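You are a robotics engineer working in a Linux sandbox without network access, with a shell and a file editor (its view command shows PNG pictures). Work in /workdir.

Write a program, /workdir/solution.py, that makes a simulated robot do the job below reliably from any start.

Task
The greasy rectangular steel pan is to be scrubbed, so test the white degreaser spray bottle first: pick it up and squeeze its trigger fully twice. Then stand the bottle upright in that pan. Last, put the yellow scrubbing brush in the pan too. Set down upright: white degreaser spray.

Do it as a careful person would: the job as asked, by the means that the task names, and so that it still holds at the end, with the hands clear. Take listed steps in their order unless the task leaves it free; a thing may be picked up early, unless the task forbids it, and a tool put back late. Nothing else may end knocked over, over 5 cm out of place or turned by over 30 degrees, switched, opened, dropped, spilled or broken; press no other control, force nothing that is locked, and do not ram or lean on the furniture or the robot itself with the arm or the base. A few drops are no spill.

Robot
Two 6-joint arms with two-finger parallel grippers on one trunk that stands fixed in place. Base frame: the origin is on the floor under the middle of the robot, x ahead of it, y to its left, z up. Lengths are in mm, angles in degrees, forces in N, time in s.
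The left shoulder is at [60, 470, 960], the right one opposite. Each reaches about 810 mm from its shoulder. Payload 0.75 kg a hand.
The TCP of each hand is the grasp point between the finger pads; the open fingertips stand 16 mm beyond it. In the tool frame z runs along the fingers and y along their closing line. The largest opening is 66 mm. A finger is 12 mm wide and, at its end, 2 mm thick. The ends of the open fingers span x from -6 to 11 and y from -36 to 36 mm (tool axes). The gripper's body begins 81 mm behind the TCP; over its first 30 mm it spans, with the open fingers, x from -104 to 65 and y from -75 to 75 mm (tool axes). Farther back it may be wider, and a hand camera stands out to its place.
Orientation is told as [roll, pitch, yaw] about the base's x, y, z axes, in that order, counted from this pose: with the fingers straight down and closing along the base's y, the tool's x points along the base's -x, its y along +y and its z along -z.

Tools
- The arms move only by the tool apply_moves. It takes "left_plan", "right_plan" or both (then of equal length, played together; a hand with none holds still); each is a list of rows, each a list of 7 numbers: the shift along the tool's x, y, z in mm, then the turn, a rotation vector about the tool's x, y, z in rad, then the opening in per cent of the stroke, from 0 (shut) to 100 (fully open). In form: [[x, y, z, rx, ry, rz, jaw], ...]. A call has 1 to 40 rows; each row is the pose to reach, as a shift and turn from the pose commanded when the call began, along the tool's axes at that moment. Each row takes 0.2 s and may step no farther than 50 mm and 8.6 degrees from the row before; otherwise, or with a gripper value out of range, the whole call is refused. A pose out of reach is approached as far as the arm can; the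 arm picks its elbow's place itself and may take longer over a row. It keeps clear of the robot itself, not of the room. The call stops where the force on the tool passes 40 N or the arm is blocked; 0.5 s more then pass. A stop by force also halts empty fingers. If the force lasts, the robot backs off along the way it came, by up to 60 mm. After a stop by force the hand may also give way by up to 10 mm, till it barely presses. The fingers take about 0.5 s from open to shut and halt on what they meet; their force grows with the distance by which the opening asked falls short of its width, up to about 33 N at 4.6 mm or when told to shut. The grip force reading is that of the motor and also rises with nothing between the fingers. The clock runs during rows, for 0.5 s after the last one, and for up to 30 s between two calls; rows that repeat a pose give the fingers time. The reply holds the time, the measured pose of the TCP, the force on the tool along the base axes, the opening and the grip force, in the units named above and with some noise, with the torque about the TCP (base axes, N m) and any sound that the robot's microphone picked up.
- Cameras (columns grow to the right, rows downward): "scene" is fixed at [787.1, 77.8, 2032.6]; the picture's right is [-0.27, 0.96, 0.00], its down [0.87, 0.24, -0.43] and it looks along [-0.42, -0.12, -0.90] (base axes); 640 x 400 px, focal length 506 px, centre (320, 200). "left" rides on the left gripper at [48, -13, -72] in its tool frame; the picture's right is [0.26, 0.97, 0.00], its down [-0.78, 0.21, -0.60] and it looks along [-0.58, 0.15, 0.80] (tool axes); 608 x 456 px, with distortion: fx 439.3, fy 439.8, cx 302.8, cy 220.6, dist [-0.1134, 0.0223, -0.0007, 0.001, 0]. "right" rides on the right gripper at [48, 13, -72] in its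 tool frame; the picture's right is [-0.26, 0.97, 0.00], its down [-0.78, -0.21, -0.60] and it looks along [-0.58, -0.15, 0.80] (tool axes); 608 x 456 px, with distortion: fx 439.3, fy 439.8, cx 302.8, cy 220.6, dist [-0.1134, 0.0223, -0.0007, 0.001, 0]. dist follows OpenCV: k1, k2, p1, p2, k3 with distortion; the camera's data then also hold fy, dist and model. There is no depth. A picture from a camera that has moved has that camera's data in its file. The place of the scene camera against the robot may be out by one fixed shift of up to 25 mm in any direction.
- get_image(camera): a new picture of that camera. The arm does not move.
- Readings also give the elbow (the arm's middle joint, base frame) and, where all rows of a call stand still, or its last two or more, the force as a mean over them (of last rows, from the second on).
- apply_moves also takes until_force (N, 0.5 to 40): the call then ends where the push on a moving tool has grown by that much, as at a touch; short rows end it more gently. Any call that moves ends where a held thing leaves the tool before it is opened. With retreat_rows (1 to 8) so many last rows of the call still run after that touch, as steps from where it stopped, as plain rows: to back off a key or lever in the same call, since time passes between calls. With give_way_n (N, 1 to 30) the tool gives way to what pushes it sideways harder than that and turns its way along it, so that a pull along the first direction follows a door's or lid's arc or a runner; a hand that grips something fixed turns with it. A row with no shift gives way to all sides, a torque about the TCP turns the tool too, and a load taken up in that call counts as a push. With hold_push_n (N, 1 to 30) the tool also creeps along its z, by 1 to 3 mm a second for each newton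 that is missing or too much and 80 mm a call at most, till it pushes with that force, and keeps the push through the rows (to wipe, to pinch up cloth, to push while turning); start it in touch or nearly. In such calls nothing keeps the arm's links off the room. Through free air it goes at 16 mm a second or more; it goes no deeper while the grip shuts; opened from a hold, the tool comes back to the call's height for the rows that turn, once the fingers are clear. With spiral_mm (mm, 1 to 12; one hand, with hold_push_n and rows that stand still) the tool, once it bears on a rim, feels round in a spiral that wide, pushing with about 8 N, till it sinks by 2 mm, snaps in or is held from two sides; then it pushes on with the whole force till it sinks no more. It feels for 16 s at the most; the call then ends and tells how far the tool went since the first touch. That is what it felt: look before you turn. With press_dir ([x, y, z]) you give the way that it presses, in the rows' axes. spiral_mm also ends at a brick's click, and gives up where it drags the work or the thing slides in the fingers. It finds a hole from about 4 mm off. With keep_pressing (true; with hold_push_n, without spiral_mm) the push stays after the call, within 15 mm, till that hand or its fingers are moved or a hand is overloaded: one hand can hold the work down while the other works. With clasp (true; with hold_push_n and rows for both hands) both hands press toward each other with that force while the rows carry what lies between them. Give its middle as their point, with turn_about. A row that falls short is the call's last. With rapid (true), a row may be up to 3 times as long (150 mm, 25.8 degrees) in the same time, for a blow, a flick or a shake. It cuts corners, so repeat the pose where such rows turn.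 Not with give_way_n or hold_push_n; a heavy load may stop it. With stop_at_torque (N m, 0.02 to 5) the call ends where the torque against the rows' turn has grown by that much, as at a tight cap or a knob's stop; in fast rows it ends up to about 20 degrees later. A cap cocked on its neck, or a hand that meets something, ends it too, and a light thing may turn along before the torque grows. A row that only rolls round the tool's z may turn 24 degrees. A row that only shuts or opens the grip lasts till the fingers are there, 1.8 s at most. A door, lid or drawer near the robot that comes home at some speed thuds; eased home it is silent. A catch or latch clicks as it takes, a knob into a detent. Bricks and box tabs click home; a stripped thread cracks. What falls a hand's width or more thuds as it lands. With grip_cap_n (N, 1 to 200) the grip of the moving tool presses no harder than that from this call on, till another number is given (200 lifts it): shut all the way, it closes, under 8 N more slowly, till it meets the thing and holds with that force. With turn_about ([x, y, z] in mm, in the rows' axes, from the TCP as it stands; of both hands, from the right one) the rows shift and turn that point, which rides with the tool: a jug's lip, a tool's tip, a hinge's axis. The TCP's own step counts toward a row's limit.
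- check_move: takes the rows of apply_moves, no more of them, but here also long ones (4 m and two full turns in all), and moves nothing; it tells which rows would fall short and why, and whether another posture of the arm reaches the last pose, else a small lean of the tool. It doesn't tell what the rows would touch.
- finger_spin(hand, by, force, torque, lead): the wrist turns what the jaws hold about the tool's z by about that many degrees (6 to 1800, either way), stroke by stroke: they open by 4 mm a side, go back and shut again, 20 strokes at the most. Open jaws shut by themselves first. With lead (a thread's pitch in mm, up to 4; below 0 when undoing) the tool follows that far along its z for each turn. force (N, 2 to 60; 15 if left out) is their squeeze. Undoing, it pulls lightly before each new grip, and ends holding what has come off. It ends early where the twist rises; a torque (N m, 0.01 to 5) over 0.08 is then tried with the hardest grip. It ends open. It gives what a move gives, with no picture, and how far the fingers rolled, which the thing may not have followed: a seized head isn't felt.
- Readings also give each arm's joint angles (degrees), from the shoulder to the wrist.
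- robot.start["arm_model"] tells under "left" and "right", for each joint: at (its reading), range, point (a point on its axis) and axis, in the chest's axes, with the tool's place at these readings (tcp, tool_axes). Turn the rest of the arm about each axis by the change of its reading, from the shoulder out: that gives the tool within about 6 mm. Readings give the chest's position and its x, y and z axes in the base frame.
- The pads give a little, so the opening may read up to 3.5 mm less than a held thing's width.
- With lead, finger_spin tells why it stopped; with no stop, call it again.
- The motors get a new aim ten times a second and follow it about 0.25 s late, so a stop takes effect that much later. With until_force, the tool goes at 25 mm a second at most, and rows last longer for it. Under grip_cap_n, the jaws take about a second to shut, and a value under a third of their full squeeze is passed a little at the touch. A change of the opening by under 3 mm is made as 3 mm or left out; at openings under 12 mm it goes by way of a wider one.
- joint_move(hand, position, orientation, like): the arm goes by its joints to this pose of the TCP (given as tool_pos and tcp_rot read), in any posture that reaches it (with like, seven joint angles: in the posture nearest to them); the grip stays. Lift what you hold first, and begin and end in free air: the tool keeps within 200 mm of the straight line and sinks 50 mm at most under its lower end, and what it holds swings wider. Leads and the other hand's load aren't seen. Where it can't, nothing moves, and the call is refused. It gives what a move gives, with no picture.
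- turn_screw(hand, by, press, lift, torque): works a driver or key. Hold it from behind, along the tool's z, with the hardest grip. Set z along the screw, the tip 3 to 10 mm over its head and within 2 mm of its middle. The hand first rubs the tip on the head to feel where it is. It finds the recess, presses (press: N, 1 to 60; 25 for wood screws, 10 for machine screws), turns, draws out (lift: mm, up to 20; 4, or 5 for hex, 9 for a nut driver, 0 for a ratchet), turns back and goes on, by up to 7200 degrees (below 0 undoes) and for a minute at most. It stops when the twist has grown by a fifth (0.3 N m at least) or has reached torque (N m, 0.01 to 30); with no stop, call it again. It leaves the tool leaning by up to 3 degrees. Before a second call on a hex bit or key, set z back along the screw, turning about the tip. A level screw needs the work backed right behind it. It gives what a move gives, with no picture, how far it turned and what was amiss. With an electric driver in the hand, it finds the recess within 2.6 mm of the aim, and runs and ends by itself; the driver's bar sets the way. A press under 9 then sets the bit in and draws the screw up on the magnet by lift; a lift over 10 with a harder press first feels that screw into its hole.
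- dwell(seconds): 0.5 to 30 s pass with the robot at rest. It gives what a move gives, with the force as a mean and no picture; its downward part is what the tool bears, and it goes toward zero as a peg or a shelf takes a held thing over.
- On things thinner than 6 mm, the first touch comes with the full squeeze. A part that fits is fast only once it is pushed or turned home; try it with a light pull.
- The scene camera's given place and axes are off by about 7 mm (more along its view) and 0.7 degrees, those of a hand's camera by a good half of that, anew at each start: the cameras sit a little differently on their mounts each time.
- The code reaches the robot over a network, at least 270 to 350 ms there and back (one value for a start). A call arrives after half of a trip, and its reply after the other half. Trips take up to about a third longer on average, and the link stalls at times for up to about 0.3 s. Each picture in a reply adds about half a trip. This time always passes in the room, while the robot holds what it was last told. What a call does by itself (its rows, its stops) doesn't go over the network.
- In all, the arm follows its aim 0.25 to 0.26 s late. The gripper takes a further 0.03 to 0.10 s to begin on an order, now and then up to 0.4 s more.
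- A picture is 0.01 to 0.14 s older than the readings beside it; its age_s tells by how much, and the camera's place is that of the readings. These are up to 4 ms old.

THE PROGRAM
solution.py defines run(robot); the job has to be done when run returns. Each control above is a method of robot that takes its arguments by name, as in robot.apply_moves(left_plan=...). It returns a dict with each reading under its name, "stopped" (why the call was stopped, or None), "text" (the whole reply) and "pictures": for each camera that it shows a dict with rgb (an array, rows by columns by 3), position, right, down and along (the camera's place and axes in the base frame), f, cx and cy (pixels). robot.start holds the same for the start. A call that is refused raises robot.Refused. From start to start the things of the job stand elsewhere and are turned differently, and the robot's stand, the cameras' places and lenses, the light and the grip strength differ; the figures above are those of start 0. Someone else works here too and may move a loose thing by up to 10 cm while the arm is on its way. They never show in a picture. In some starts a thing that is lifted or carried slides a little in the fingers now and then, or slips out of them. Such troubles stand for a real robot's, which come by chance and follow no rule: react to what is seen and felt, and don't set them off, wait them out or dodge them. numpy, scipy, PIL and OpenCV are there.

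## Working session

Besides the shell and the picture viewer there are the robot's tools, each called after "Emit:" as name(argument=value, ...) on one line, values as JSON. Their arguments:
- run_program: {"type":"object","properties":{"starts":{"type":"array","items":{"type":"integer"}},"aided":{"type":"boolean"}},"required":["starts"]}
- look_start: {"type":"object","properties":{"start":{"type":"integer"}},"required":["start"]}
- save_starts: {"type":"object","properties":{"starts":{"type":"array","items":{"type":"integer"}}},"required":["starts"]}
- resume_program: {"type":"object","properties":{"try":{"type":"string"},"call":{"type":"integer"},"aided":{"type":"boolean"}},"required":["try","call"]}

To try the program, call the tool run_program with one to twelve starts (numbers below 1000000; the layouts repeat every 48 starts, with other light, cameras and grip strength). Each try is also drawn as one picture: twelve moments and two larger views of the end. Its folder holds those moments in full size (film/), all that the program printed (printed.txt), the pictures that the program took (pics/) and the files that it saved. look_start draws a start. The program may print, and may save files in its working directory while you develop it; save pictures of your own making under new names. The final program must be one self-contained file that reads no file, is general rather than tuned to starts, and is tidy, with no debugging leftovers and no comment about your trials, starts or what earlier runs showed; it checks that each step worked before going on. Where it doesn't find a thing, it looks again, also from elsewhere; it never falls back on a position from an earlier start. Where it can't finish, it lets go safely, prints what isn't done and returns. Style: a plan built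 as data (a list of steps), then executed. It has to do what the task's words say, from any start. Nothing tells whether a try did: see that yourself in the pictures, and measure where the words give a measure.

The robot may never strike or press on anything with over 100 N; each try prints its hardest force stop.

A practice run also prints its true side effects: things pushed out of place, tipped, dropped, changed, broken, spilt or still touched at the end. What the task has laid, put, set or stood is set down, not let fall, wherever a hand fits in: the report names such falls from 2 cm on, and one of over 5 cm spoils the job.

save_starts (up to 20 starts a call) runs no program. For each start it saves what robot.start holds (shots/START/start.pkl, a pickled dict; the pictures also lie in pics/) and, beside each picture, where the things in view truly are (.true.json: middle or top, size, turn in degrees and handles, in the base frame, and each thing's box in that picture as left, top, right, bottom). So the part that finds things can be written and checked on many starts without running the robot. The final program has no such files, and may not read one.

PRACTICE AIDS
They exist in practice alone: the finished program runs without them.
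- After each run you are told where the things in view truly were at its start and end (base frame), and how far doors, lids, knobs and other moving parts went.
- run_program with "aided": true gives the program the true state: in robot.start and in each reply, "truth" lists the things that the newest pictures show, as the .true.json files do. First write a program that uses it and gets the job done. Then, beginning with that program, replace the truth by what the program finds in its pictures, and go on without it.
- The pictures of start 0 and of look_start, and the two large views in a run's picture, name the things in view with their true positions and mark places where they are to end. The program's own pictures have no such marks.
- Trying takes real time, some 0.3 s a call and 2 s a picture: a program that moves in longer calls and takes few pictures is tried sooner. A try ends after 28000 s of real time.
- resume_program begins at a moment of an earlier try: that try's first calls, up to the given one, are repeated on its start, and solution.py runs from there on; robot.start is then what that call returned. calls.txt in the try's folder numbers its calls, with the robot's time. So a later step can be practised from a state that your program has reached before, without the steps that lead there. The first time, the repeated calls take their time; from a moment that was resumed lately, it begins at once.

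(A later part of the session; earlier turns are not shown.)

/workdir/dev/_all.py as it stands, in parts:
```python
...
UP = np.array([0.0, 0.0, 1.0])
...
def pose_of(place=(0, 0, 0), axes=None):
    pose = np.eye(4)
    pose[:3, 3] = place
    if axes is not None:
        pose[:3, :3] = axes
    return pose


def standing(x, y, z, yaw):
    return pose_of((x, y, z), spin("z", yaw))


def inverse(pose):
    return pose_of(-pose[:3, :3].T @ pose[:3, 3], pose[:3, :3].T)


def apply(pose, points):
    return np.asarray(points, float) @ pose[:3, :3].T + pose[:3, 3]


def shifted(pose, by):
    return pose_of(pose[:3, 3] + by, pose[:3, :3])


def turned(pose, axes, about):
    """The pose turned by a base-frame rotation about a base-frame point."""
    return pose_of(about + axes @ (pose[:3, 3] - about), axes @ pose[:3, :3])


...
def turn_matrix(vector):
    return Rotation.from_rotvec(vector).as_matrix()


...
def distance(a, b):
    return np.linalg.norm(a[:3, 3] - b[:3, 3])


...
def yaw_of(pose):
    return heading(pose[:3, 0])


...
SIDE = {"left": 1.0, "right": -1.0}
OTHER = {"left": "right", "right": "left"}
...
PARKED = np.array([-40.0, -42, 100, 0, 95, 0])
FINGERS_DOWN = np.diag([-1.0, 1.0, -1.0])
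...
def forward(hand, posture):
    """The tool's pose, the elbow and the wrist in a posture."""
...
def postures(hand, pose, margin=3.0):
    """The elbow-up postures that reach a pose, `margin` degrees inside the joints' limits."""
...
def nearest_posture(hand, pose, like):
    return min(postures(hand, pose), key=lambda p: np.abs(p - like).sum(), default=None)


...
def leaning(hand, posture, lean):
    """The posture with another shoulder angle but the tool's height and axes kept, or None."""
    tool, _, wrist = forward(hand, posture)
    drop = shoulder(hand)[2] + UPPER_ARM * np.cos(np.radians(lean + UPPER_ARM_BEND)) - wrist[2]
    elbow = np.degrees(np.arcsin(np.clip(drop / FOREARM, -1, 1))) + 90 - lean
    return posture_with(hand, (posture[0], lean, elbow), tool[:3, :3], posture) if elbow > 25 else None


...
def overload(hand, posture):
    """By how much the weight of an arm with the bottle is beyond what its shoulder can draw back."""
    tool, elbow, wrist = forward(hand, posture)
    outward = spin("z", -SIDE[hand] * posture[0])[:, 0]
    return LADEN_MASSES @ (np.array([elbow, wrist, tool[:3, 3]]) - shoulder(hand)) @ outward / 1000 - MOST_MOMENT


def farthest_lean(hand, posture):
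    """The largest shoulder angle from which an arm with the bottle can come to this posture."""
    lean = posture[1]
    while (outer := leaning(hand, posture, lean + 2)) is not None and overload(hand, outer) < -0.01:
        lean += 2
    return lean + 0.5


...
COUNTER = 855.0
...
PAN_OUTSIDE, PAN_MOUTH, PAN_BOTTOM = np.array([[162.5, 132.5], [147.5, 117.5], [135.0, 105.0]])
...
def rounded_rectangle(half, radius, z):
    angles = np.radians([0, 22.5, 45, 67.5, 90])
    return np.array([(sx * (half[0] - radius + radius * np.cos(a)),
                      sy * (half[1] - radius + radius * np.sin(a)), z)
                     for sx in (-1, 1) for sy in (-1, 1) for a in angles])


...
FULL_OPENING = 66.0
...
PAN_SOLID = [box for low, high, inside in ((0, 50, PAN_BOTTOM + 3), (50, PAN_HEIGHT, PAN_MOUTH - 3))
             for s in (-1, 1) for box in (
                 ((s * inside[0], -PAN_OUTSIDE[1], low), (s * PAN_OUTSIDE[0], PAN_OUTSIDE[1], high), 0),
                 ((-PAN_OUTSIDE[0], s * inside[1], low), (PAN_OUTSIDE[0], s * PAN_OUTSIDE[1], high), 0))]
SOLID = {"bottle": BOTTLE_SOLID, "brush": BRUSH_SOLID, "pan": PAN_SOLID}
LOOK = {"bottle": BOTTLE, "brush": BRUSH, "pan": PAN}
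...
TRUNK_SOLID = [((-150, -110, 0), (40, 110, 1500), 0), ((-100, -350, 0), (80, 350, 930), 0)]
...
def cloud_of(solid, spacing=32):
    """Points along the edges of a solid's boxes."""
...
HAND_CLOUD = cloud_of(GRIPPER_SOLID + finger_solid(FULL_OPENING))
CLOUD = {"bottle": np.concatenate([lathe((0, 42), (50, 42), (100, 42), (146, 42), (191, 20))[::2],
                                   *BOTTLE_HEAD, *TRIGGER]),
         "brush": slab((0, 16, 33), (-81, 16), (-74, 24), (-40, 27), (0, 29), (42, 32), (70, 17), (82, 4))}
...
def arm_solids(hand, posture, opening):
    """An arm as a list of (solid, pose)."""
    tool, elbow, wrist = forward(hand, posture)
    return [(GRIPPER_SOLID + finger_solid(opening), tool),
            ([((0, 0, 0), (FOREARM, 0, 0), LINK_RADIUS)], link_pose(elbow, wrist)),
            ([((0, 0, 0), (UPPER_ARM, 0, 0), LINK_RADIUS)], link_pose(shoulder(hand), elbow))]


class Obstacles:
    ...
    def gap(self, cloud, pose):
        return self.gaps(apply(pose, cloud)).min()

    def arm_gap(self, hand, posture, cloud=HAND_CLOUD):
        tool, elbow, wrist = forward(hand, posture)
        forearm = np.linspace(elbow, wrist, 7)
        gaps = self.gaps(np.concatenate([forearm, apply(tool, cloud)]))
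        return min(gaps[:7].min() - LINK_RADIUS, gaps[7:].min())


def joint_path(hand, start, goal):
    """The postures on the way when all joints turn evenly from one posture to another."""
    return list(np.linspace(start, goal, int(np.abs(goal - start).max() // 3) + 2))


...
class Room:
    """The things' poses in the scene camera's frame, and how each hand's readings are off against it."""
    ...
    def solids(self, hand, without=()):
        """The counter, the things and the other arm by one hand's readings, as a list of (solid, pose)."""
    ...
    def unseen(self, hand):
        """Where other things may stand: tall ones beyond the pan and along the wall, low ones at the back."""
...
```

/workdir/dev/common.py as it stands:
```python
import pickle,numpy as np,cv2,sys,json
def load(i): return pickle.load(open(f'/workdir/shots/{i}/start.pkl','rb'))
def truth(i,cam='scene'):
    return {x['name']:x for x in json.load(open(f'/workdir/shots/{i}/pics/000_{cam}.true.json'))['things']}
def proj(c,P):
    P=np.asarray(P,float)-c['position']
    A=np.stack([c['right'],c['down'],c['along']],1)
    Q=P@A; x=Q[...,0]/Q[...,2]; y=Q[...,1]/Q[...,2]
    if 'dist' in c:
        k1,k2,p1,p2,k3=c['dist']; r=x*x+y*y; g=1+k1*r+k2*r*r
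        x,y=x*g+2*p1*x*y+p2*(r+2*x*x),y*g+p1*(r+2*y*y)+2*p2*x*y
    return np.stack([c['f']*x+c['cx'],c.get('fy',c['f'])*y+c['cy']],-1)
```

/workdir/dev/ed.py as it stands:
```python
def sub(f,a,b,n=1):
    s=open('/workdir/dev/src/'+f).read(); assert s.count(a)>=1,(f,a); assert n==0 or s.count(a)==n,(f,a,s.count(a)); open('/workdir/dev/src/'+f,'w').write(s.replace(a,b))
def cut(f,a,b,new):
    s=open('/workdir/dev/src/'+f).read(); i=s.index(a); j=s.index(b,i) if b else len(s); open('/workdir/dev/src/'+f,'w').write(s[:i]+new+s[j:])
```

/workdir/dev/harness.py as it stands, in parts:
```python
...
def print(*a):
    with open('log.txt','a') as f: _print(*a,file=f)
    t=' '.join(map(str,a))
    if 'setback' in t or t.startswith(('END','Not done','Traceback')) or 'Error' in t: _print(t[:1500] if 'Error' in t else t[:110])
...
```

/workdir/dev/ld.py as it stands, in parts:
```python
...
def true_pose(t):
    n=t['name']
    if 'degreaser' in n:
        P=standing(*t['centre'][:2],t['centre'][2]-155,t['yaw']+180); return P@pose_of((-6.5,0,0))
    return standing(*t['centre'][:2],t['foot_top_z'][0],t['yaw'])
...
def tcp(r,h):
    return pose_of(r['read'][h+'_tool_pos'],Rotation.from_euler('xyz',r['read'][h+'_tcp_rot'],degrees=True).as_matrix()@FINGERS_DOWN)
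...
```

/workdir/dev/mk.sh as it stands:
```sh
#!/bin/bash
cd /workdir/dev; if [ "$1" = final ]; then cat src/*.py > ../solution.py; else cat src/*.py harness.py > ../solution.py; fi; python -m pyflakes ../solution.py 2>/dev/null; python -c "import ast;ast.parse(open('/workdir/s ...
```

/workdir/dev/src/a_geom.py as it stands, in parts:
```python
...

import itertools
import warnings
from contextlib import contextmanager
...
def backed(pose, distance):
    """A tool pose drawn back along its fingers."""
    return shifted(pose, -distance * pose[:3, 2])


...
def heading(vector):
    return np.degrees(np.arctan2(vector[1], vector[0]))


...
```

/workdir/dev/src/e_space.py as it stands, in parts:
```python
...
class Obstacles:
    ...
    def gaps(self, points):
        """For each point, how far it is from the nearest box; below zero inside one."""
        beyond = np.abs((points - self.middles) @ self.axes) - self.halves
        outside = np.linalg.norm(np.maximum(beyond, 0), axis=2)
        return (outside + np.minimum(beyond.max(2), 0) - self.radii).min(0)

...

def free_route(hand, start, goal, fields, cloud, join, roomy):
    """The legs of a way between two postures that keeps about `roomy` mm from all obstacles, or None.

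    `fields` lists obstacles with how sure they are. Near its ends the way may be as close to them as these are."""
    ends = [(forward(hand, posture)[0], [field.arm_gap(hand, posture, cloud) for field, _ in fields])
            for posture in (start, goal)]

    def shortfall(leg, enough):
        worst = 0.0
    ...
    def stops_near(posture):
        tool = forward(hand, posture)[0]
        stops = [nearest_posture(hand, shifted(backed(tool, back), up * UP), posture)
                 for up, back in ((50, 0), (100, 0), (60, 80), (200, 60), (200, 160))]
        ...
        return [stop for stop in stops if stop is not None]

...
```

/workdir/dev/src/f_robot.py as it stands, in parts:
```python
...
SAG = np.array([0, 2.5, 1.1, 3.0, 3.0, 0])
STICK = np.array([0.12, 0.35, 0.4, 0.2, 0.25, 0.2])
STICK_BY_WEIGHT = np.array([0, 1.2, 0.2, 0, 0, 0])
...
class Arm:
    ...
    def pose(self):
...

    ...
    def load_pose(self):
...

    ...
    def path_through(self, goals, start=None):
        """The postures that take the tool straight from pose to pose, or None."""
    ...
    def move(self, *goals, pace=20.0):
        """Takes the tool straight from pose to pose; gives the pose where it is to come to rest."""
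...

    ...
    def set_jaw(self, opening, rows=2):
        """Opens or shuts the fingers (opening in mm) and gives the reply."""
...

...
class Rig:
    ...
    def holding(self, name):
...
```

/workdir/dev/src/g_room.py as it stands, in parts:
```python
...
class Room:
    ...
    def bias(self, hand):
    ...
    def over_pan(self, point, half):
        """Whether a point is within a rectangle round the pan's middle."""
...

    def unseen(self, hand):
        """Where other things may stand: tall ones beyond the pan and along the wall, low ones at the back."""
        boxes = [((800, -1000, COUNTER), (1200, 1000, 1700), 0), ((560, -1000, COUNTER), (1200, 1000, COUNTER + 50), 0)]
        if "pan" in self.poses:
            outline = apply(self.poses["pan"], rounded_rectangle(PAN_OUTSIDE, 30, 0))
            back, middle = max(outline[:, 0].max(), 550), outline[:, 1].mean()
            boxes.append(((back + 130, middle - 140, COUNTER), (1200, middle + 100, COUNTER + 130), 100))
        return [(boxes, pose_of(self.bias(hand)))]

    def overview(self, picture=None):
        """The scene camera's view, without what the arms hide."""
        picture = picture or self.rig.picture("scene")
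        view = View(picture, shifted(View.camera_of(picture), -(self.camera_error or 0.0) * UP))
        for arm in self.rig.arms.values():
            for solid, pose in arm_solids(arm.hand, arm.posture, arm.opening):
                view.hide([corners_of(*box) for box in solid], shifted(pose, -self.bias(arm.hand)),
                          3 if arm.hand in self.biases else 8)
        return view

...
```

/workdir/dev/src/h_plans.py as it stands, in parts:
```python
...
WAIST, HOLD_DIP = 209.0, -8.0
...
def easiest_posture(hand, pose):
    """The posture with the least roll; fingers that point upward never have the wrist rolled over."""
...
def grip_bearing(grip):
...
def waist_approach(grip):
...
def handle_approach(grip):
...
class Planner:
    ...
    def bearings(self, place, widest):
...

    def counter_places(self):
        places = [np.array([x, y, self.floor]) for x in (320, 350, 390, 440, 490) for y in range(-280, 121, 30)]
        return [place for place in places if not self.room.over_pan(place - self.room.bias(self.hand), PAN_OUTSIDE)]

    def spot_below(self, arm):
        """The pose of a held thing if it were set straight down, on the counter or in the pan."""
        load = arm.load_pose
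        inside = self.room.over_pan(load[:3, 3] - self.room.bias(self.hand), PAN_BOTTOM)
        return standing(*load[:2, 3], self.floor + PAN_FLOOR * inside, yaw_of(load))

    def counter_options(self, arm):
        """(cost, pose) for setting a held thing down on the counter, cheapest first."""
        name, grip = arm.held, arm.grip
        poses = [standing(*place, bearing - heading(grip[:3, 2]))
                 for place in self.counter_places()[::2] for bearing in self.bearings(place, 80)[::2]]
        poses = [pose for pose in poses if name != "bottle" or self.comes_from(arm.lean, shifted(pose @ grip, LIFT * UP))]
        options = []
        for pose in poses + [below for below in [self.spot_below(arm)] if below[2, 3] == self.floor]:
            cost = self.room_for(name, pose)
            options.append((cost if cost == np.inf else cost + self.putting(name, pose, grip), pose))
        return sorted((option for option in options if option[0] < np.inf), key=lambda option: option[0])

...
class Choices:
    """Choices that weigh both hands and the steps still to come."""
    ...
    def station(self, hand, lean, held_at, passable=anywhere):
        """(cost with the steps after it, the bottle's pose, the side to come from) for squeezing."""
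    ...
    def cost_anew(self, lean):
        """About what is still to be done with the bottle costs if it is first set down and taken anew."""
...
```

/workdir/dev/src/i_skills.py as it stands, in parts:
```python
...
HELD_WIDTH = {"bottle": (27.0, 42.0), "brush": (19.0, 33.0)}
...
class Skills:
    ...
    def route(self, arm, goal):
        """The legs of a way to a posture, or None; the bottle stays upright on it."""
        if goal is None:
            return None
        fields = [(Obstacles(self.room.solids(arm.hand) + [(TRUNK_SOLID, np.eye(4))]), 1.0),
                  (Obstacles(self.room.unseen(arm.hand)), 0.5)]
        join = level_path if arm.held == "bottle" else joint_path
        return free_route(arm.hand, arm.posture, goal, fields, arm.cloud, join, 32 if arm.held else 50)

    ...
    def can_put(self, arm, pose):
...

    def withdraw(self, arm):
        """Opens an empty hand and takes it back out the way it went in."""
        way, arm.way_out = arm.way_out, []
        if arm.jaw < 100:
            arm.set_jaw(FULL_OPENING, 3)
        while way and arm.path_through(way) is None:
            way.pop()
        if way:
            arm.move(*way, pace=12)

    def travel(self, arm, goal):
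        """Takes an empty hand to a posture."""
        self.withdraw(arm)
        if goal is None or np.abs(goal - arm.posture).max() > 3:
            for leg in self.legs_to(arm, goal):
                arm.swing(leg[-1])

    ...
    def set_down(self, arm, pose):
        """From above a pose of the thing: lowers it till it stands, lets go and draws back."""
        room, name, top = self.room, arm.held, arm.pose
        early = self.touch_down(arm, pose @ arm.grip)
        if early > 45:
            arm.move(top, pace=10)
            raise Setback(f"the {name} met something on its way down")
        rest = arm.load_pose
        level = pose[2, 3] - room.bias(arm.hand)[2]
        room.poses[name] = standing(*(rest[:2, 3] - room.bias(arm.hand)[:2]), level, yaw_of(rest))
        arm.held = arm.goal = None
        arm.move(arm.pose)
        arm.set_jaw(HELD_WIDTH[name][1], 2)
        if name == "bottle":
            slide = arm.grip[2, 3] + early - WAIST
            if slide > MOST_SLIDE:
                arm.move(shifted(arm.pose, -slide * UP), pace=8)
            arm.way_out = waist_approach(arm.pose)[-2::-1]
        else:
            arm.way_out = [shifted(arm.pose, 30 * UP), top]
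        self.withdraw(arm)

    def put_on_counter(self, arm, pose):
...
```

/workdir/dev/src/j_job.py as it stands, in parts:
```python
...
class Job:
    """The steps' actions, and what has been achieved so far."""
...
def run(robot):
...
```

```bash
cd /workdir/dev; cat > sim.py <<'E'
"""offline logic test: sim.py "range(48)" [jitter]"""
import ld,_all as A,sys,time,io,contextlib,traceback
from ld import *
np.set_printoptions(suppress=True,precision=0,linewidth=200)
A.SAG[:]=0; A.STICK[:]=0; A.STICK_BY_WEIGHT[:]=0
class Fake:
    class Refused(Exception): pass
    def __init__(s,seed,jit):
        s.rng=rng=np.random.default_rng(seed); st=load(seed%48); T=truth(seed%48)
        s.T={n:true_pose(T[k]) for n,k in(('pan','steam pan'),('bottle','white degreaser spray'),('brush','scrubbing brush'))}
        s.err=np.append(rng.normal(0,14,2),0)*(jit>0)
        back=apply(s.T['pan'],rounded_rectangle(PAN_OUTSIDE,30,0))[:,0].max()
        s.pot=([((0,0,0),(0,0,100),122)],pose_of((max(back,540)+180,s.T['pan'][1,3]-70,COUNTER)))
        s.q={h:np.delete(st[h+'_joint angles'],2).astype(float) for h in SIDE}; s.cmd={h:forward(h,s.q[h])[0] for h in SIDE}
        s.open={h:66. for h in SIDE}; s.held={h:None for h in SIDE}; s.notes=[]; s.gap=(99,''); s.t=0; s.pulls=0; s.jit=jit
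        s.mover=rng.choice(['bottle','brush','pan',None,None,None]) if jit else None; s.slide=jit and rng.random()<0.2
        s.start={**s.read(),'pictures':{'scene':0,'left':0,'right':0}}
    def read(s):
        out={'stopped':None,'pictures':{'scene':0,'left':0,'right':0}}
        for h in SIDE:
            P=forward(h,s.q[h])[0]
            with warnings.catch_warnings(action='ignore'): out[h+'_tcp_rot']=Rotation.from_matrix(P[:3,:3]@FINGERS_DOWN).as_euler('xyz',degrees=True)
            out[h+'_tool_pos']=P[:3,3]; out[h+'_joint angles']=np.insert(s.q[h],2,0); out[h+'_opening']=s.open[h]
        return out
    def level(s,P): return COUNTER+4*(np.abs(apply(inverse(s.T['pan']),P[:3,3])[:2])<PAN_BOTTOM).all()
    def go(s,h,q):
        s.q[h]=q; P=forward(h,q)[0]; cloud=HAND_CLOUD; name=None
        if s.held[h]:
            name,g=s.held[h]; s.T[name]=P@inverse(g); cloud=np.concatenate([cloud,apply(inverse(g),CLOUD[name])])
        for n in ('pan','bottle','brush','pot','arm'):
            if n==name: continue
            if n in('bottle','brush','arm') and np.linalg.norm(s.T['bottle' if n=='arm' else n][:3,3]+(0,0,50 if n=='brush' else 230)-P[:3,3])<(75 if n=='brush' else 70) and not name: continue
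            sol=[s.pot] if n=='pot' else arm_solids(OTHER[h],s.q[OTHER[h]],s.open[OTHER[h]]) if n=='arm' else [(SOLID[n],s.T[n])]
            s.gap=min(s.gap,(round(Obstacles(sol).arm_gap(h,q,cloud)),n+':'+h[0]+':'+str(name)))
    def apply_moves(s,**k):
        (key,rows),=k.items(); h=key[:-5]; base=s.cmd[h]
        for r in rows:
            s.t+=.2; s.cmd[h]=P=base@pose_of(r[:3],turn_matrix(r[3:6]))
            if s.held[h]:
                name,g=s.held[h]; L=P@inverse(g); P=shifted(P,max(0,s.level(L)-L[2,3])*UP)
            q=min(postures(h,P,0),key=lambda p:np.abs(p-s.q[h]).sum(),default=None)
            if q is None: s.notes.append('UNREACH')
            else:
                if np.abs(q-s.q[h]).max()>90: s.notes.append('JUMP')
                s.go(h,q)
            o=r[6]*.66; tcp=forward(h,s.q[h])[0]
            if o>5:
                if s.held[h]:
                    name=s.held[h][0]; L=s.T[name]
                    if L[2,3]-s.level(L)>3: s.notes.append('DROP')
                    s.T[name]=standing(*L[:2,3],s.level(L),yaw_of(L)); s.held[h]=None
                s.open[h]=o
            elif not s.held[h] and s.open[h]>5 and s.open[h]!=50:
                s.open[h]=0
                if s.held[OTHER[h]]: s.open[h]=50; s.pulls+=1
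                else:
                    for n,z,w in(('bottle',WAIST,32),('brush',70,23)):
                        if np.linalg.norm(apply(s.T[n],(0,0,z))-tcp[:3,3])<15: s.held[h]=(n,inverse(s.T[n])@tcp); s.open[h]=w; s.notes.append(h[0]+n[:2])
        return s.read()
    def joint_move(s,hand,position,orientation,like):
        P=pose_of(position,Rotation.from_euler('xyz',orientation,degrees=True).as_matrix()@FINGERS_DOWN); like=np.delete(like,2)
        for q in joint_path(hand,s.q[hand],like)[1:]: s.go(hand,q)
        s.cmd[hand]=P; s.t+=2
        m=s.mover
        if m and s.t>12 and not any(s.held.values()) and s.level(s.T['bottle'])==COUNTER and (m!='brush' or s.rng.random()<.3):
            for _ in range(50):
                a=s.rng.uniform(0,6.3); N=shifted(s.T[m]@standing(0,0,0,s.rng.uniform(-20,20)),s.rng.uniform(40,100)*np.array([np.cos(a),np.sin(a),0]))
                cl=CLOUD.get(m,cloud_of(PAN_SOLID)); O=Obstacles([(SOLID[n],s.T[n]) for n in SOLID if n!=m]+[s.pot]+[x for h in SIDE for x in arm_solids(h,s.q[h],66)])
                if O.gap(cl,N)>35 and apply(N,cl)[:,0].min()>240 and N[0,3]<700: s.T[m]=N; s.mover=None; s.notes.append('moved '+m); break
        return s.read()
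    def get_image(s,camera): return s.read()
def survey(room,view=None):
    f=room.rig.robot
    for n in SOLID:
        if not room.rig.holding(n): room.poses[n]=shifted(f.T[n],f.err)
def over(room,arm):
    survey(room); room.biases[arm.hand]=-room.rig.robot.err
def sight(room,arm,name,expected,slack,yaws,all_round):
    f=room.rig.robot; P=f.T[name]
    if distance(P,expected)>slack+25: return None
    return turned(shifted(P,f.rng.normal(0,.7,3)),turn_matrix(f.rng.normal(0,.015,3)),apply(P,LOOK[name].middle))
def slide(sk,arm):
    f=sk.rig.robot
    if f.slide and f.T['bottle'][2,3]>900 and f.rng.random()<.3:
        f.slide=False; f.notes.append('slide'); arm.grip=shifted(arm.grip,40*UP); f.held[arm.hand]=('bottle',shifted(f.held[arm.hand][1],40*UP)); return 40.
    return 0.
def cal(arm,p): arm.mount=np.eye(4)
Room.survey=survey; Room.overview=lambda *a:None; Room.check_over_pan=over; Room.sight=sight; Arm.calibrate=cal; Arm.look=lambda a:None; Skills.measure_slide=slide; A.trigger_pull=lambda v,p:22
if __name__=='__main__':
  for seed in eval(sys.argv[1]):
    f=Fake(seed,len(sys.argv)>2); out=io.StringIO(); t0=time.time()
    with contextlib.redirect_stdout(out):
        try: run(f)
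        except Exception: print('setback',traceback.format_exc()[-900:])
    L=out.getvalue().split('\n'); ok=f.pulls==2 and f.level(f.T['bottle'])>COUNTER and f.level(f.T['brush'])>COUNTER and not any(f.held.values())
    sb=[l.split('setback')[1][2:] for l in L if 'setback' in l]
    if 'Traceback' in out.getvalue(): print(out.getvalue()[-900:])
    print(seed,'OK ' if ok else 'FAIL',f'{time.time()-t0:.0f}s',f.gap,*[n for k,n in enumerate(f.notes) if not k or f.notes[k-1]!=n or n[0] in 'lr'],'|',*dict((x,0) for x in [f'{s}*{sb.count(s)};' for s in sb]),flush=True)
E
python -c "import ld"; (OMP_NUM_THREADS=1 timeout 560 python sim.py "[2035,2052,2044,2029,*range(0,48,2)]" > s0.txt 2>&1 &) ; OMP_NUM_THREADS=1 timeout 560 python sim.py "range(1,48,2)" > s1.txt 2>&1; sleep 5; cat s0.txt s1.txt | cut -c1-220
```

```text
2035 OK  19s (5, 'bottle:l:None') rbo rbr lbr |
2052 OK  16s (-3, 'pan:l:None') rbo rbr lbr |
2044 OK  17s (5, 'bottle:l:None') rbo rbr lbr |
2029 OK  14s (5, 'bottle:l:None') rbo rbr |
0 OK  14s (5, 'bottle:l:None') rbo rbr |
2 OK  20s (4, 'bottle:r:None') lbo rbr lbr |
4 OK  16s (5, 'bottle:l:None') rbo rbr |
6 OK  11s (6, 'bottle:l:None') rbo rbr |
8 OK  15s (4, 'bottle:l:None') rbo rbr lbr |
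10 OK  18s (6, 'bottle:l:None') rbo rbr lbr |
12 OK  14s (2, 'pan:r:None') rbo rbr |
14 OK  14s (4, 'bottle:l:None') rbo rbr |
16 OK  15s (4, 'bottle:l:None') rbo rbr |
18 OK  14s (5, 'pan:r:None') rbo rbr |
20 OK  13s (4, 'bottle:l:None') rbo rbr |
22 OK  15s (5, 'bottle:l:None') rbo rbr |
24 OK  15s (7, 'bottle:l:None') rbo lbr |
26 OK  14s (4, 'bottle:l:None') rbo rbr |
28 OK  18s (4, 'pan:l:None') rbo rbr lbr |
30 OK  18s (3, 'pan:r:None') rbo rbr |
32 OK  35s (4, 'pan:l:None') rbo rbo lbo rbr lbr |
34 FAIL 24s (4, 'bottle:l:None') rbo rbr lbr | the left arm finds no free way*10;
36 OK  17s (-4, 'pan:l:None') rbo rbr lbr |
38 OK  22s (3, 'bottle:l:None') rbo rbr lbr |
40 OK  15s (5, 'bottle:l:None') rbo rbr |
42 OK  16s (5, 'bottle:l:None') rbo rbr |
1 OK  18s (5, 'bottle:l:None') rbo rbr lbr |
3 OK  14s (5, 'bottle:l:None') rbo rbr |
5 OK  25s (6, 'bottle:r:None') rbo lbo lbr |
7 OK  15s (5, 'bottle:l:None') rbo lbr |
9 OK  15s (6, 'bottle:l:None') rbo lbr |
11 OK  16s (5, 'bottle:l:None') rbo rbr lbr |
13 OK  14s (5, 'bottle:l:None') rbo rbr |
15 OK  15s (5, 'bottle:l:None') rbo rbr lbr |
17 OK  25s (6, 'bottle:l:None') rbo rbo rbr |
19 OK  19s (5, 'bottle:l:None') rbo rbr lbr |
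21 OK  28s (5, 'bottle:r:None') rbo lbo rbr |
23 FAIL 29s (4, 'bottle:l:None') rbo rbr rbr lbr | the left arm finds no free way*9;
25 OK  16s (2, 'pan:r:None') rbo rbr |
27 OK  15s (3, 'pan:r:None') rbo rbr |
29 OK  10s (5, 'pan:r:None') rbo rbr |
31 OK  14s (6, 'bottle:l:None') rbo rbr |
33 OK  19s (4, 'bottle:l:None') rbo rbr lbr |
35 FAIL 30s (8, 'pan:r:bottle') rbo rbo | there is no free place on the counter for the bottle*12;
37 OK  19s (4, 'bottle:l:None') rbo rbr lbr |
39 OK  14s (6, 'bottle:l:None') rbo rbr |
41 OK  13s (5, 'bottle:r:None') lbo lbr |
43 OK  30s (6, 'bottle:l:None') rbo rbr |
45 OK  16s (4, 'pan:l:None') rbo rbr lbr |
47 OK  14s (4, 'bottle:l:None') rbo rbr |
```

```bash
cd /workdir/dev; cat > dbg.py <<'E'
from sim import *
import sys
class Stop(Exception): pass
def upto(seed,jit=False,n=1):
    f=Fake(seed,jit); J={}
    def rec(job):
        J['job']=job; J['n']=J.get('n',0)+1
        if J['n']>=n: raise Stop
        old(job)
    old=Job.recover; Job.recover=rec
    try:
        with contextlib.redirect_stdout(io.StringIO()): run(f)
    except Stop: pass
    Job.recover=old
    return f,J['job']
E
cat > t_r.py <<'E'
from dbg import *
for seed in (34,23):
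    f,job=upto(seed); arm=job.rig.arms['left']; print(seed,arm.held,arm.posture,'goal',arm.goal[:3,3],postures('left',arm.goal),easiest_posture('left',arm.goal),{n:(P[:3,3],round(yaw_of(P))) for n,P in f.T.items()})
    g=easiest_posture('left',arm.goal); F=[Obstacles(job.room.solids('left')),Obstacles([(TRUNK_SOLID,np.eye(4))]),Obstacles(job.room.unseen('left'))]
    if not arm.held:
        g=easiest_posture('left',job.room.pose('brush','left')@handle_approach(inverse(job.room.pose('brush','left'))@arm.goal)[0])
    for q in joint_path('left',arm.posture,g)[::4]+[g]: print(q,forward('left',q)[0][:3,3],[round(x.arm_gap('left',q,arm.cloud)) for x in F])
f,job=upto(35); arm=job.rig.arms['right']; print(arm.posture,arm.lean,overload('right',arm.posture),arm.load_pose[:3,3],job.squeezes,{n:(P[:3,3],round(yaw_of(P))) for n,P in f.T.items()})
C=Choices(job.room); print(C.station('right',arm.lean,grip_bearing(arm.grip)),grip_bearing(arm.grip),C.cost_anew(arm.lean))
o=C.planners['right'].counter_options(arm); print(len(o),[(round(c),p[:2,3],job.skills.can_put(arm,p)) for c,p in o[:8]])
E
python t_r.py
```

```text
34 brush [ 64.  27.  52. -10.  72.  37.] goal [ 429.  250. 1064.] [array([ 25.,   7.,  81.,  13.,  83., -57.]), array([  25.,    7.,   81., -167.,  -83.,  123.])] [ 25.   7.  81.  13.  83. -57.] {'pan': (array([385., 218., 855.]), -97), 'bottle': (array([324., 143., 859.]), 89), 'brush': (array([ 360.,  -56., 1016.]), -29)}
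[ 64.  27.  52. -10.  72.  37.] [ 346.  -37. 1081.] [31, 133, 182]
[59. 25. 56. -7. 73. 25.] [ 371.   -1. 1078.] [18, 158, 162]
[54. 22. 59. -5. 75. 13.] [ 392.   36. 1075.] [-6, 182, 134]
[49. 20. 63. -2. 76.  2.] [ 408.   74. 1072.] [-4, 205, 113]
[ 44.  17.  67.   1.  77. -10.] [ 420.  111. 1070.] [-3, 226, 101]
[ 40.  15.  70.   4.  79. -22.] [ 428.  148. 1068.] [-6, 246, 100]
[ 35.  12.  74.   7.  80. -34.] [ 432.  183. 1067.] [4, 263, 100]
[ 30.  10.  78.  10.  81. -45.] [ 432.  217. 1065.] [20, 277, 105]
[ 25.   7.  81.  13.  83. -57.] [ 429.  250. 1064.] [29, 290, 114]
[ 25.   7.  81.  13.  83. -57.] [ 429.  250. 1064.] [29, 290, 114]
23 None [-40. -42. 100.  -0.  95.   0.] goal [ 316. -129.  925.] [array([ 75.,  45.,  55., -36.,  53.,  61.]), array([  75.,   45.,   55.,  144.,  -53., -119.])] [ 75.  45.  55. -36.  53.  61.] {'pan': (array([414., 154., 855.]), -154), 'bottle': (array([362.,  72., 859.]), 140), 'brush': (array([ 311., -125.,  855.]), 150)}
[-40. -42. 100.  -0.  95.   0.] [ 205.  592. 1204.] [331, 215, 429]
[-28. -35.  98.  -4.  91.   7.] [ 256.  591. 1200.] [327, 256, 391]
[-17. -29.  95.  -8.  88.  13.] [ 312.  572. 1193.] [319, 289, 350]
[ -5. -22.  93. -12.  84.  20.] [ 367.  535. 1182.] [282, 305, 311]
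[  7. -15.  90. -15.  80.  27.] [ 414.  479. 1167.] [227, 312, 275]
[ 19.  -9.  88. -19.  76.  33.] [ 449.  405. 1148.] [178, 303, 226]
[ 30.  -2.  86. -23.  73.  40.] [ 465.  318. 1126.] [137, 276, 184]
[ 42.   5.  83. -27.  69.  47.] [ 459.  222. 1100.] [52, 235, 182]
[ 54.  12.  81. -31.  65.  54.] [ 426.  124. 1070.] [-15, 183, 195]
[ 66.  18.  78. -35.  62.  60.] [ 367.   31. 1037.] [-15, 122, 208]
[ 77.  25.  76. -38.  58.  67.] [283. -48. 999.] [28, 54, 260]
[ 83.  28.  75. -40.  56.  70.] [232. -81. 980.] [44, 18, 300]
[ 25.  33.  72. -25. -25.  23.] 34 0.2070125597372241 [ 674. -144.  915.] 0 {'pan': (array([516.,  40., 855.]), 0), 'bottle': (array([ 674., -142.,  915.]), -144), 'brush': (array([ 345., -293.,  855.]), -40)}
(inf, None, None) -180 12.99992877021635
0 []
```

```bash
cd /workdir/dev; python - <<'E'
from ed import *
cut('e_space.py','def free_route(',None,'''def stops_near(hand, posture, most_lean):
    """Postures that have the tool above, or above and behind, where a posture has it."""
    tool = forward(hand, posture)[0]
    stops = [nearest_posture(hand, shifted(backed(tool, back), up * UP), posture)
             for up, back in ((50, 0), (100, 0), (60, 80), (200, 60), (200, 160))]
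    stops = [leaning(hand, stop, most_lean) if stop is not None and stop[1] > most_lean else stop for stop in stops]
    return [stop for stop in stops if stop is not None]


def detours_near(posture):
    """Postures that have the arm drawn in, raised or swung aside from a posture."""
    shapes = PARKED[1:], (-8, 50, 0, 110, posture[5]), (posture[1] - 12, posture[2] + 12, *posture[3:])
    return [np.array([posture[0] + aside, *shape]) for aside in (0, -18, 18) for shape in shapes]


def free_route(hand, start, goal, fields, cloud, level, roomy):
    """The legs of a way between two postures that keeps about `roomy` mm from all obstacles, or None.

    `fields` lists obstacles with how sure they are. Near its ends the way may be as close to them as these are."""
    ends = [(forward(hand, posture)[0], [field.arm_gap(hand, posture, cloud) for field, _ in fields])
            for posture in (start, goal)]

    def narrowness(leg):
        worst = 0.0
        for posture in leg[len(leg) // 2:] + leg[:len(leg) // 2]:
            tool = forward(hand, posture)[0]
            for k, (field, sureness) in enumerate(fields):
                wanted = min(roomy, *(gaps[k] - 4 + 0.15 * distance(tool, end) for end, gaps in ends))
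                worst = max(worst, sureness * (wanted - field.arm_gap(hand, posture, cloud)))
            if worst > 0.7 * roomy:
                return np.inf
        return 12 * max(worst - 2, 0)

    def length(a, b):
        return np.linalg.norm((a - b) * (1, 1, 1, 0.4, 0.4, 0.4))

    most_lean = max(farthest_lean(hand, goal) - 0.5, start[1]) if level else np.inf
    stops = [goal] + stops_near(hand, start, most_lean) + stops_near(hand, goal, most_lean)
    stops += [] if level else detours_near(start) + detours_near(goal)
    # A* over the stops; a leg is worked out only when its turn comes, and then queued again with its narrowness.
    order, reached = itertools.count(), set()
    queue = [(0.0, next(order), 0.0, -1, [[start]], True)]
    while queue:
        bound, _, cost, stop, legs, checked = heapq.heappop(queue)
        if stop in reached:
            continue
        if not checked:
            leg = (level_path if level else joint_path)(hand, legs[-1][-1], stops[stop])
            extra = np.inf if leg is None else narrowness(leg)
            if extra < np.inf:
                heapq.heappush(queue, (bound + extra, next(order), cost + extra, stop, legs + [leg], True))
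        elif stop == 0:
            return legs[1:]
        else:
            reached.add(stop)
            for k, posture in enumerate(stops):
                further = cost + 15 + length(legs[-1][-1], posture)
                heapq.heappush(queue, (further + length(posture, goal), next(order), further, k, legs, False))
    return None

''')
sub('a_geom.py','import itertools\n','import heapq\nimport itertools\n')
sub('i_skills.py','''        join = level_path if arm.held == "bottle" else joint_path
        return free_route(arm.hand, arm.posture, goal, fields, arm.cloud, join, 32 if arm.held else 50)''','''        return free_route(arm.hand, arm.posture, goal, fields, arm.cloud, arm.held == "bottle", 32 if arm.held else 50)''')
cut('g_room.py','    def unseen(self','    def overview(','''    def unseen(self, hand):
        """Where other things may stand: tall ones beyond the pan and along the wall, low ones at the back and side."""
        pan = self.poses.get("pan", standing(400, 100, COUNTER, 0))
        (x, y), back = pan[:2, 3], max(apply(pan, rounded_rectangle(PAN_OUTSIDE, 30, 0))[:, 0].max(), 550)
        boxes = [((800, -1000, COUNTER), (1200, 1000, 1700), 0),
                 ((back + 130, y - 140, COUNTER), (1200, y + 100, COUNTER + 130), 100),
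                 ((max(x + 170, 560), -1000, COUNTER), (1200, 1000, COUNTER + 50), 0),
                 ((420, -1000, COUNTER), (1200, y - 630, COUNTER + 50), 0)]
        return [(boxes, pose_of(self.bias(hand)))]

''')
P='h_plans.py'
cut(P,'    def counter_places(self):','    def spot_below','''    def counter_places(self, depths=(320, 350, 390, 440, 490)):
        places = [np.array([x, y, self.floor]) for x in depths for y in range(-310, 121, 30)]
        return [place for place in places if not self.room.over_pan(place - self.room.bias(self.hand), PAN_OUTSIDE)]

''')
sub(P,'''        poses = [standing(*place, bearing - heading(grip[:3, 2]))
                 for place in self.counter_places()[::2] for bearing in self.bearings(place, 80)[::2]]''','''        poses = [standing(*place, bearing - heading(grip[:3, 2]))
                 for place in self.counter_places(range(320, 611, 40))[::2] for bearing in self.bearings(place, 80)[::2]]''')
S='i_skills.py'
cut(S,'    def withdraw(','    def travel(','''    def withdraw(self, arm, opening=FULL_OPENING):
        """Opens an empty hand and takes it back out the way it went in."""
        way, arm.way_out = arm.way_out, []
        if arm.jaw < 100:
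            arm.set_jaw(opening, 3)
        while way and arm.path_through(way) is None:
            way.pop()
        if way:
            arm.move(*way, pace=12)

''')
sub(S,'''            arm.way_out = waist_approach(arm.pose)[-2::-1]
        else:
            arm.way_out = [shifted(arm.pose, 30 * UP), top]
        self.withdraw(arm)''','''            arm.way_out = waist_approach(arm.pose)[-2::-1]
        else:
            arm.way_out = [shifted(arm.pose, 30 * UP), top]
            self.withdraw(arm, HELD_WIDTH[name][1] + 12)
        self.withdraw(arm)''')
E
sed -i 's/            if o>5:/            if o>5:/; s/s.q\[h\]=q; P=forward(h,q)\[0\]; cloud=HAND_CLOUD; name=None/s.q[h]=q; P=forward(h,q)[0]; cloud=cloud_of(GRIPPER_SOLID+finger_solid(s.open[h])); name=None/' sim.py
python -c "import ld"; (OMP_NUM_THREADS=1 timeout 560 python sim.py "[34,36,12,*range(100,140,2)]" j > s0.txt 2>&1 &) ; OMP_NUM_THREADS=1 timeout 560 python sim.py "[23,35,34,*range(1,24,2)]" > s1.txt 2>&1; sleep 5; cat s1.txt s0.txt | cut -c1-220
```

```text
23 OK  19s (-2, 'pan:l:None') rbo rbr lbr |
35 OK  20s (5, 'bottle:l:None') rbo rbo rbr |
34 OK  22s (4, 'bottle:l:None') rbo rbr lbr |
1 OK  18s (5, 'bottle:l:None') rbo rbr lbr |
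3 OK  15s (5, 'bottle:l:None') rbo rbr |
5 OK  28s (6, 'bottle:r:None') rbo lbo lbr |
7 OK  19s (5, 'bottle:l:None') rbo lbr |
9 OK  16s (6, 'bottle:l:None') rbo lbr |
11 OK  19s (5, 'bottle:l:None') rbo rbr lbr |
13 OK  17s (5, 'bottle:l:None') rbo rbr |
15 OK  18s (5, 'bottle:l:None') rbo rbr lbr |
17 OK  27s (6, 'bottle:l:None') rbo rbo rbr |
19 OK  22s (5, 'bottle:l:None') rbo rbr lbr |
21 OK  26s (5, 'bottle:l:None') rbo rbo rbr |
23 OK  19s (-2, 'pan:l:None') rbo rbr lbr |
34 OK  27s (5, 'bottle:l:None') moved bottle rbo rbr lbr | the bottle has been moved*1;
36 OK  32s (4, 'pan:l:None') moved pan rbo rbo rbr lbr |
12 OK  35s (4, 'pan:r:None') moved bottle rbo slide rbo rbr | the bottle has been moved*1; the bottle has slid in the fingers*1;
100 OK  41s (4, 'bottle:l:None') moved bottle rbo slide rbo rbr | the bottle has been moved*1; the bottle has slid in the fingers*1;
102 OK  13s (5, 'bottle:l:None') rbo rbr |
104 OK  33s (3, 'pan:l:None') rbo slide moved brush rbo rbr lbr | the bottle has slid in the fingers*1;
106 OK  22s (5, 'bottle:l:None') moved brush rbo rbr lbr |
108 OK  20s (5, 'bottle:l:None') moved bottle rbo rbr | the bottle has been moved*1;
110 OK  16s (4, 'bottle:l:None') moved brush rbo rbr |
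112 OK  34s (6, 'bottle:l:None') rbo slide rbo rbr | the bottle has slid in the fingers*1;
114 OK  20s (6, 'bottle:l:None') moved bottle rbo rbr | the bottle has been moved*1;
```

```bash
cd /workdir/dev; ./mk.sh; mkdir -p bg; cp _all.py sim.py common.py bg/; sed 's#^src=.*##; s#^open(.*_all.py.*##' ld.py > bg/ld.py; cd bg; (OMP_NUM_THREADS=1 nohup nice python sim.py "range(144,288)" j > s.txt 2>&1 &)
```

```text
(no output)
```

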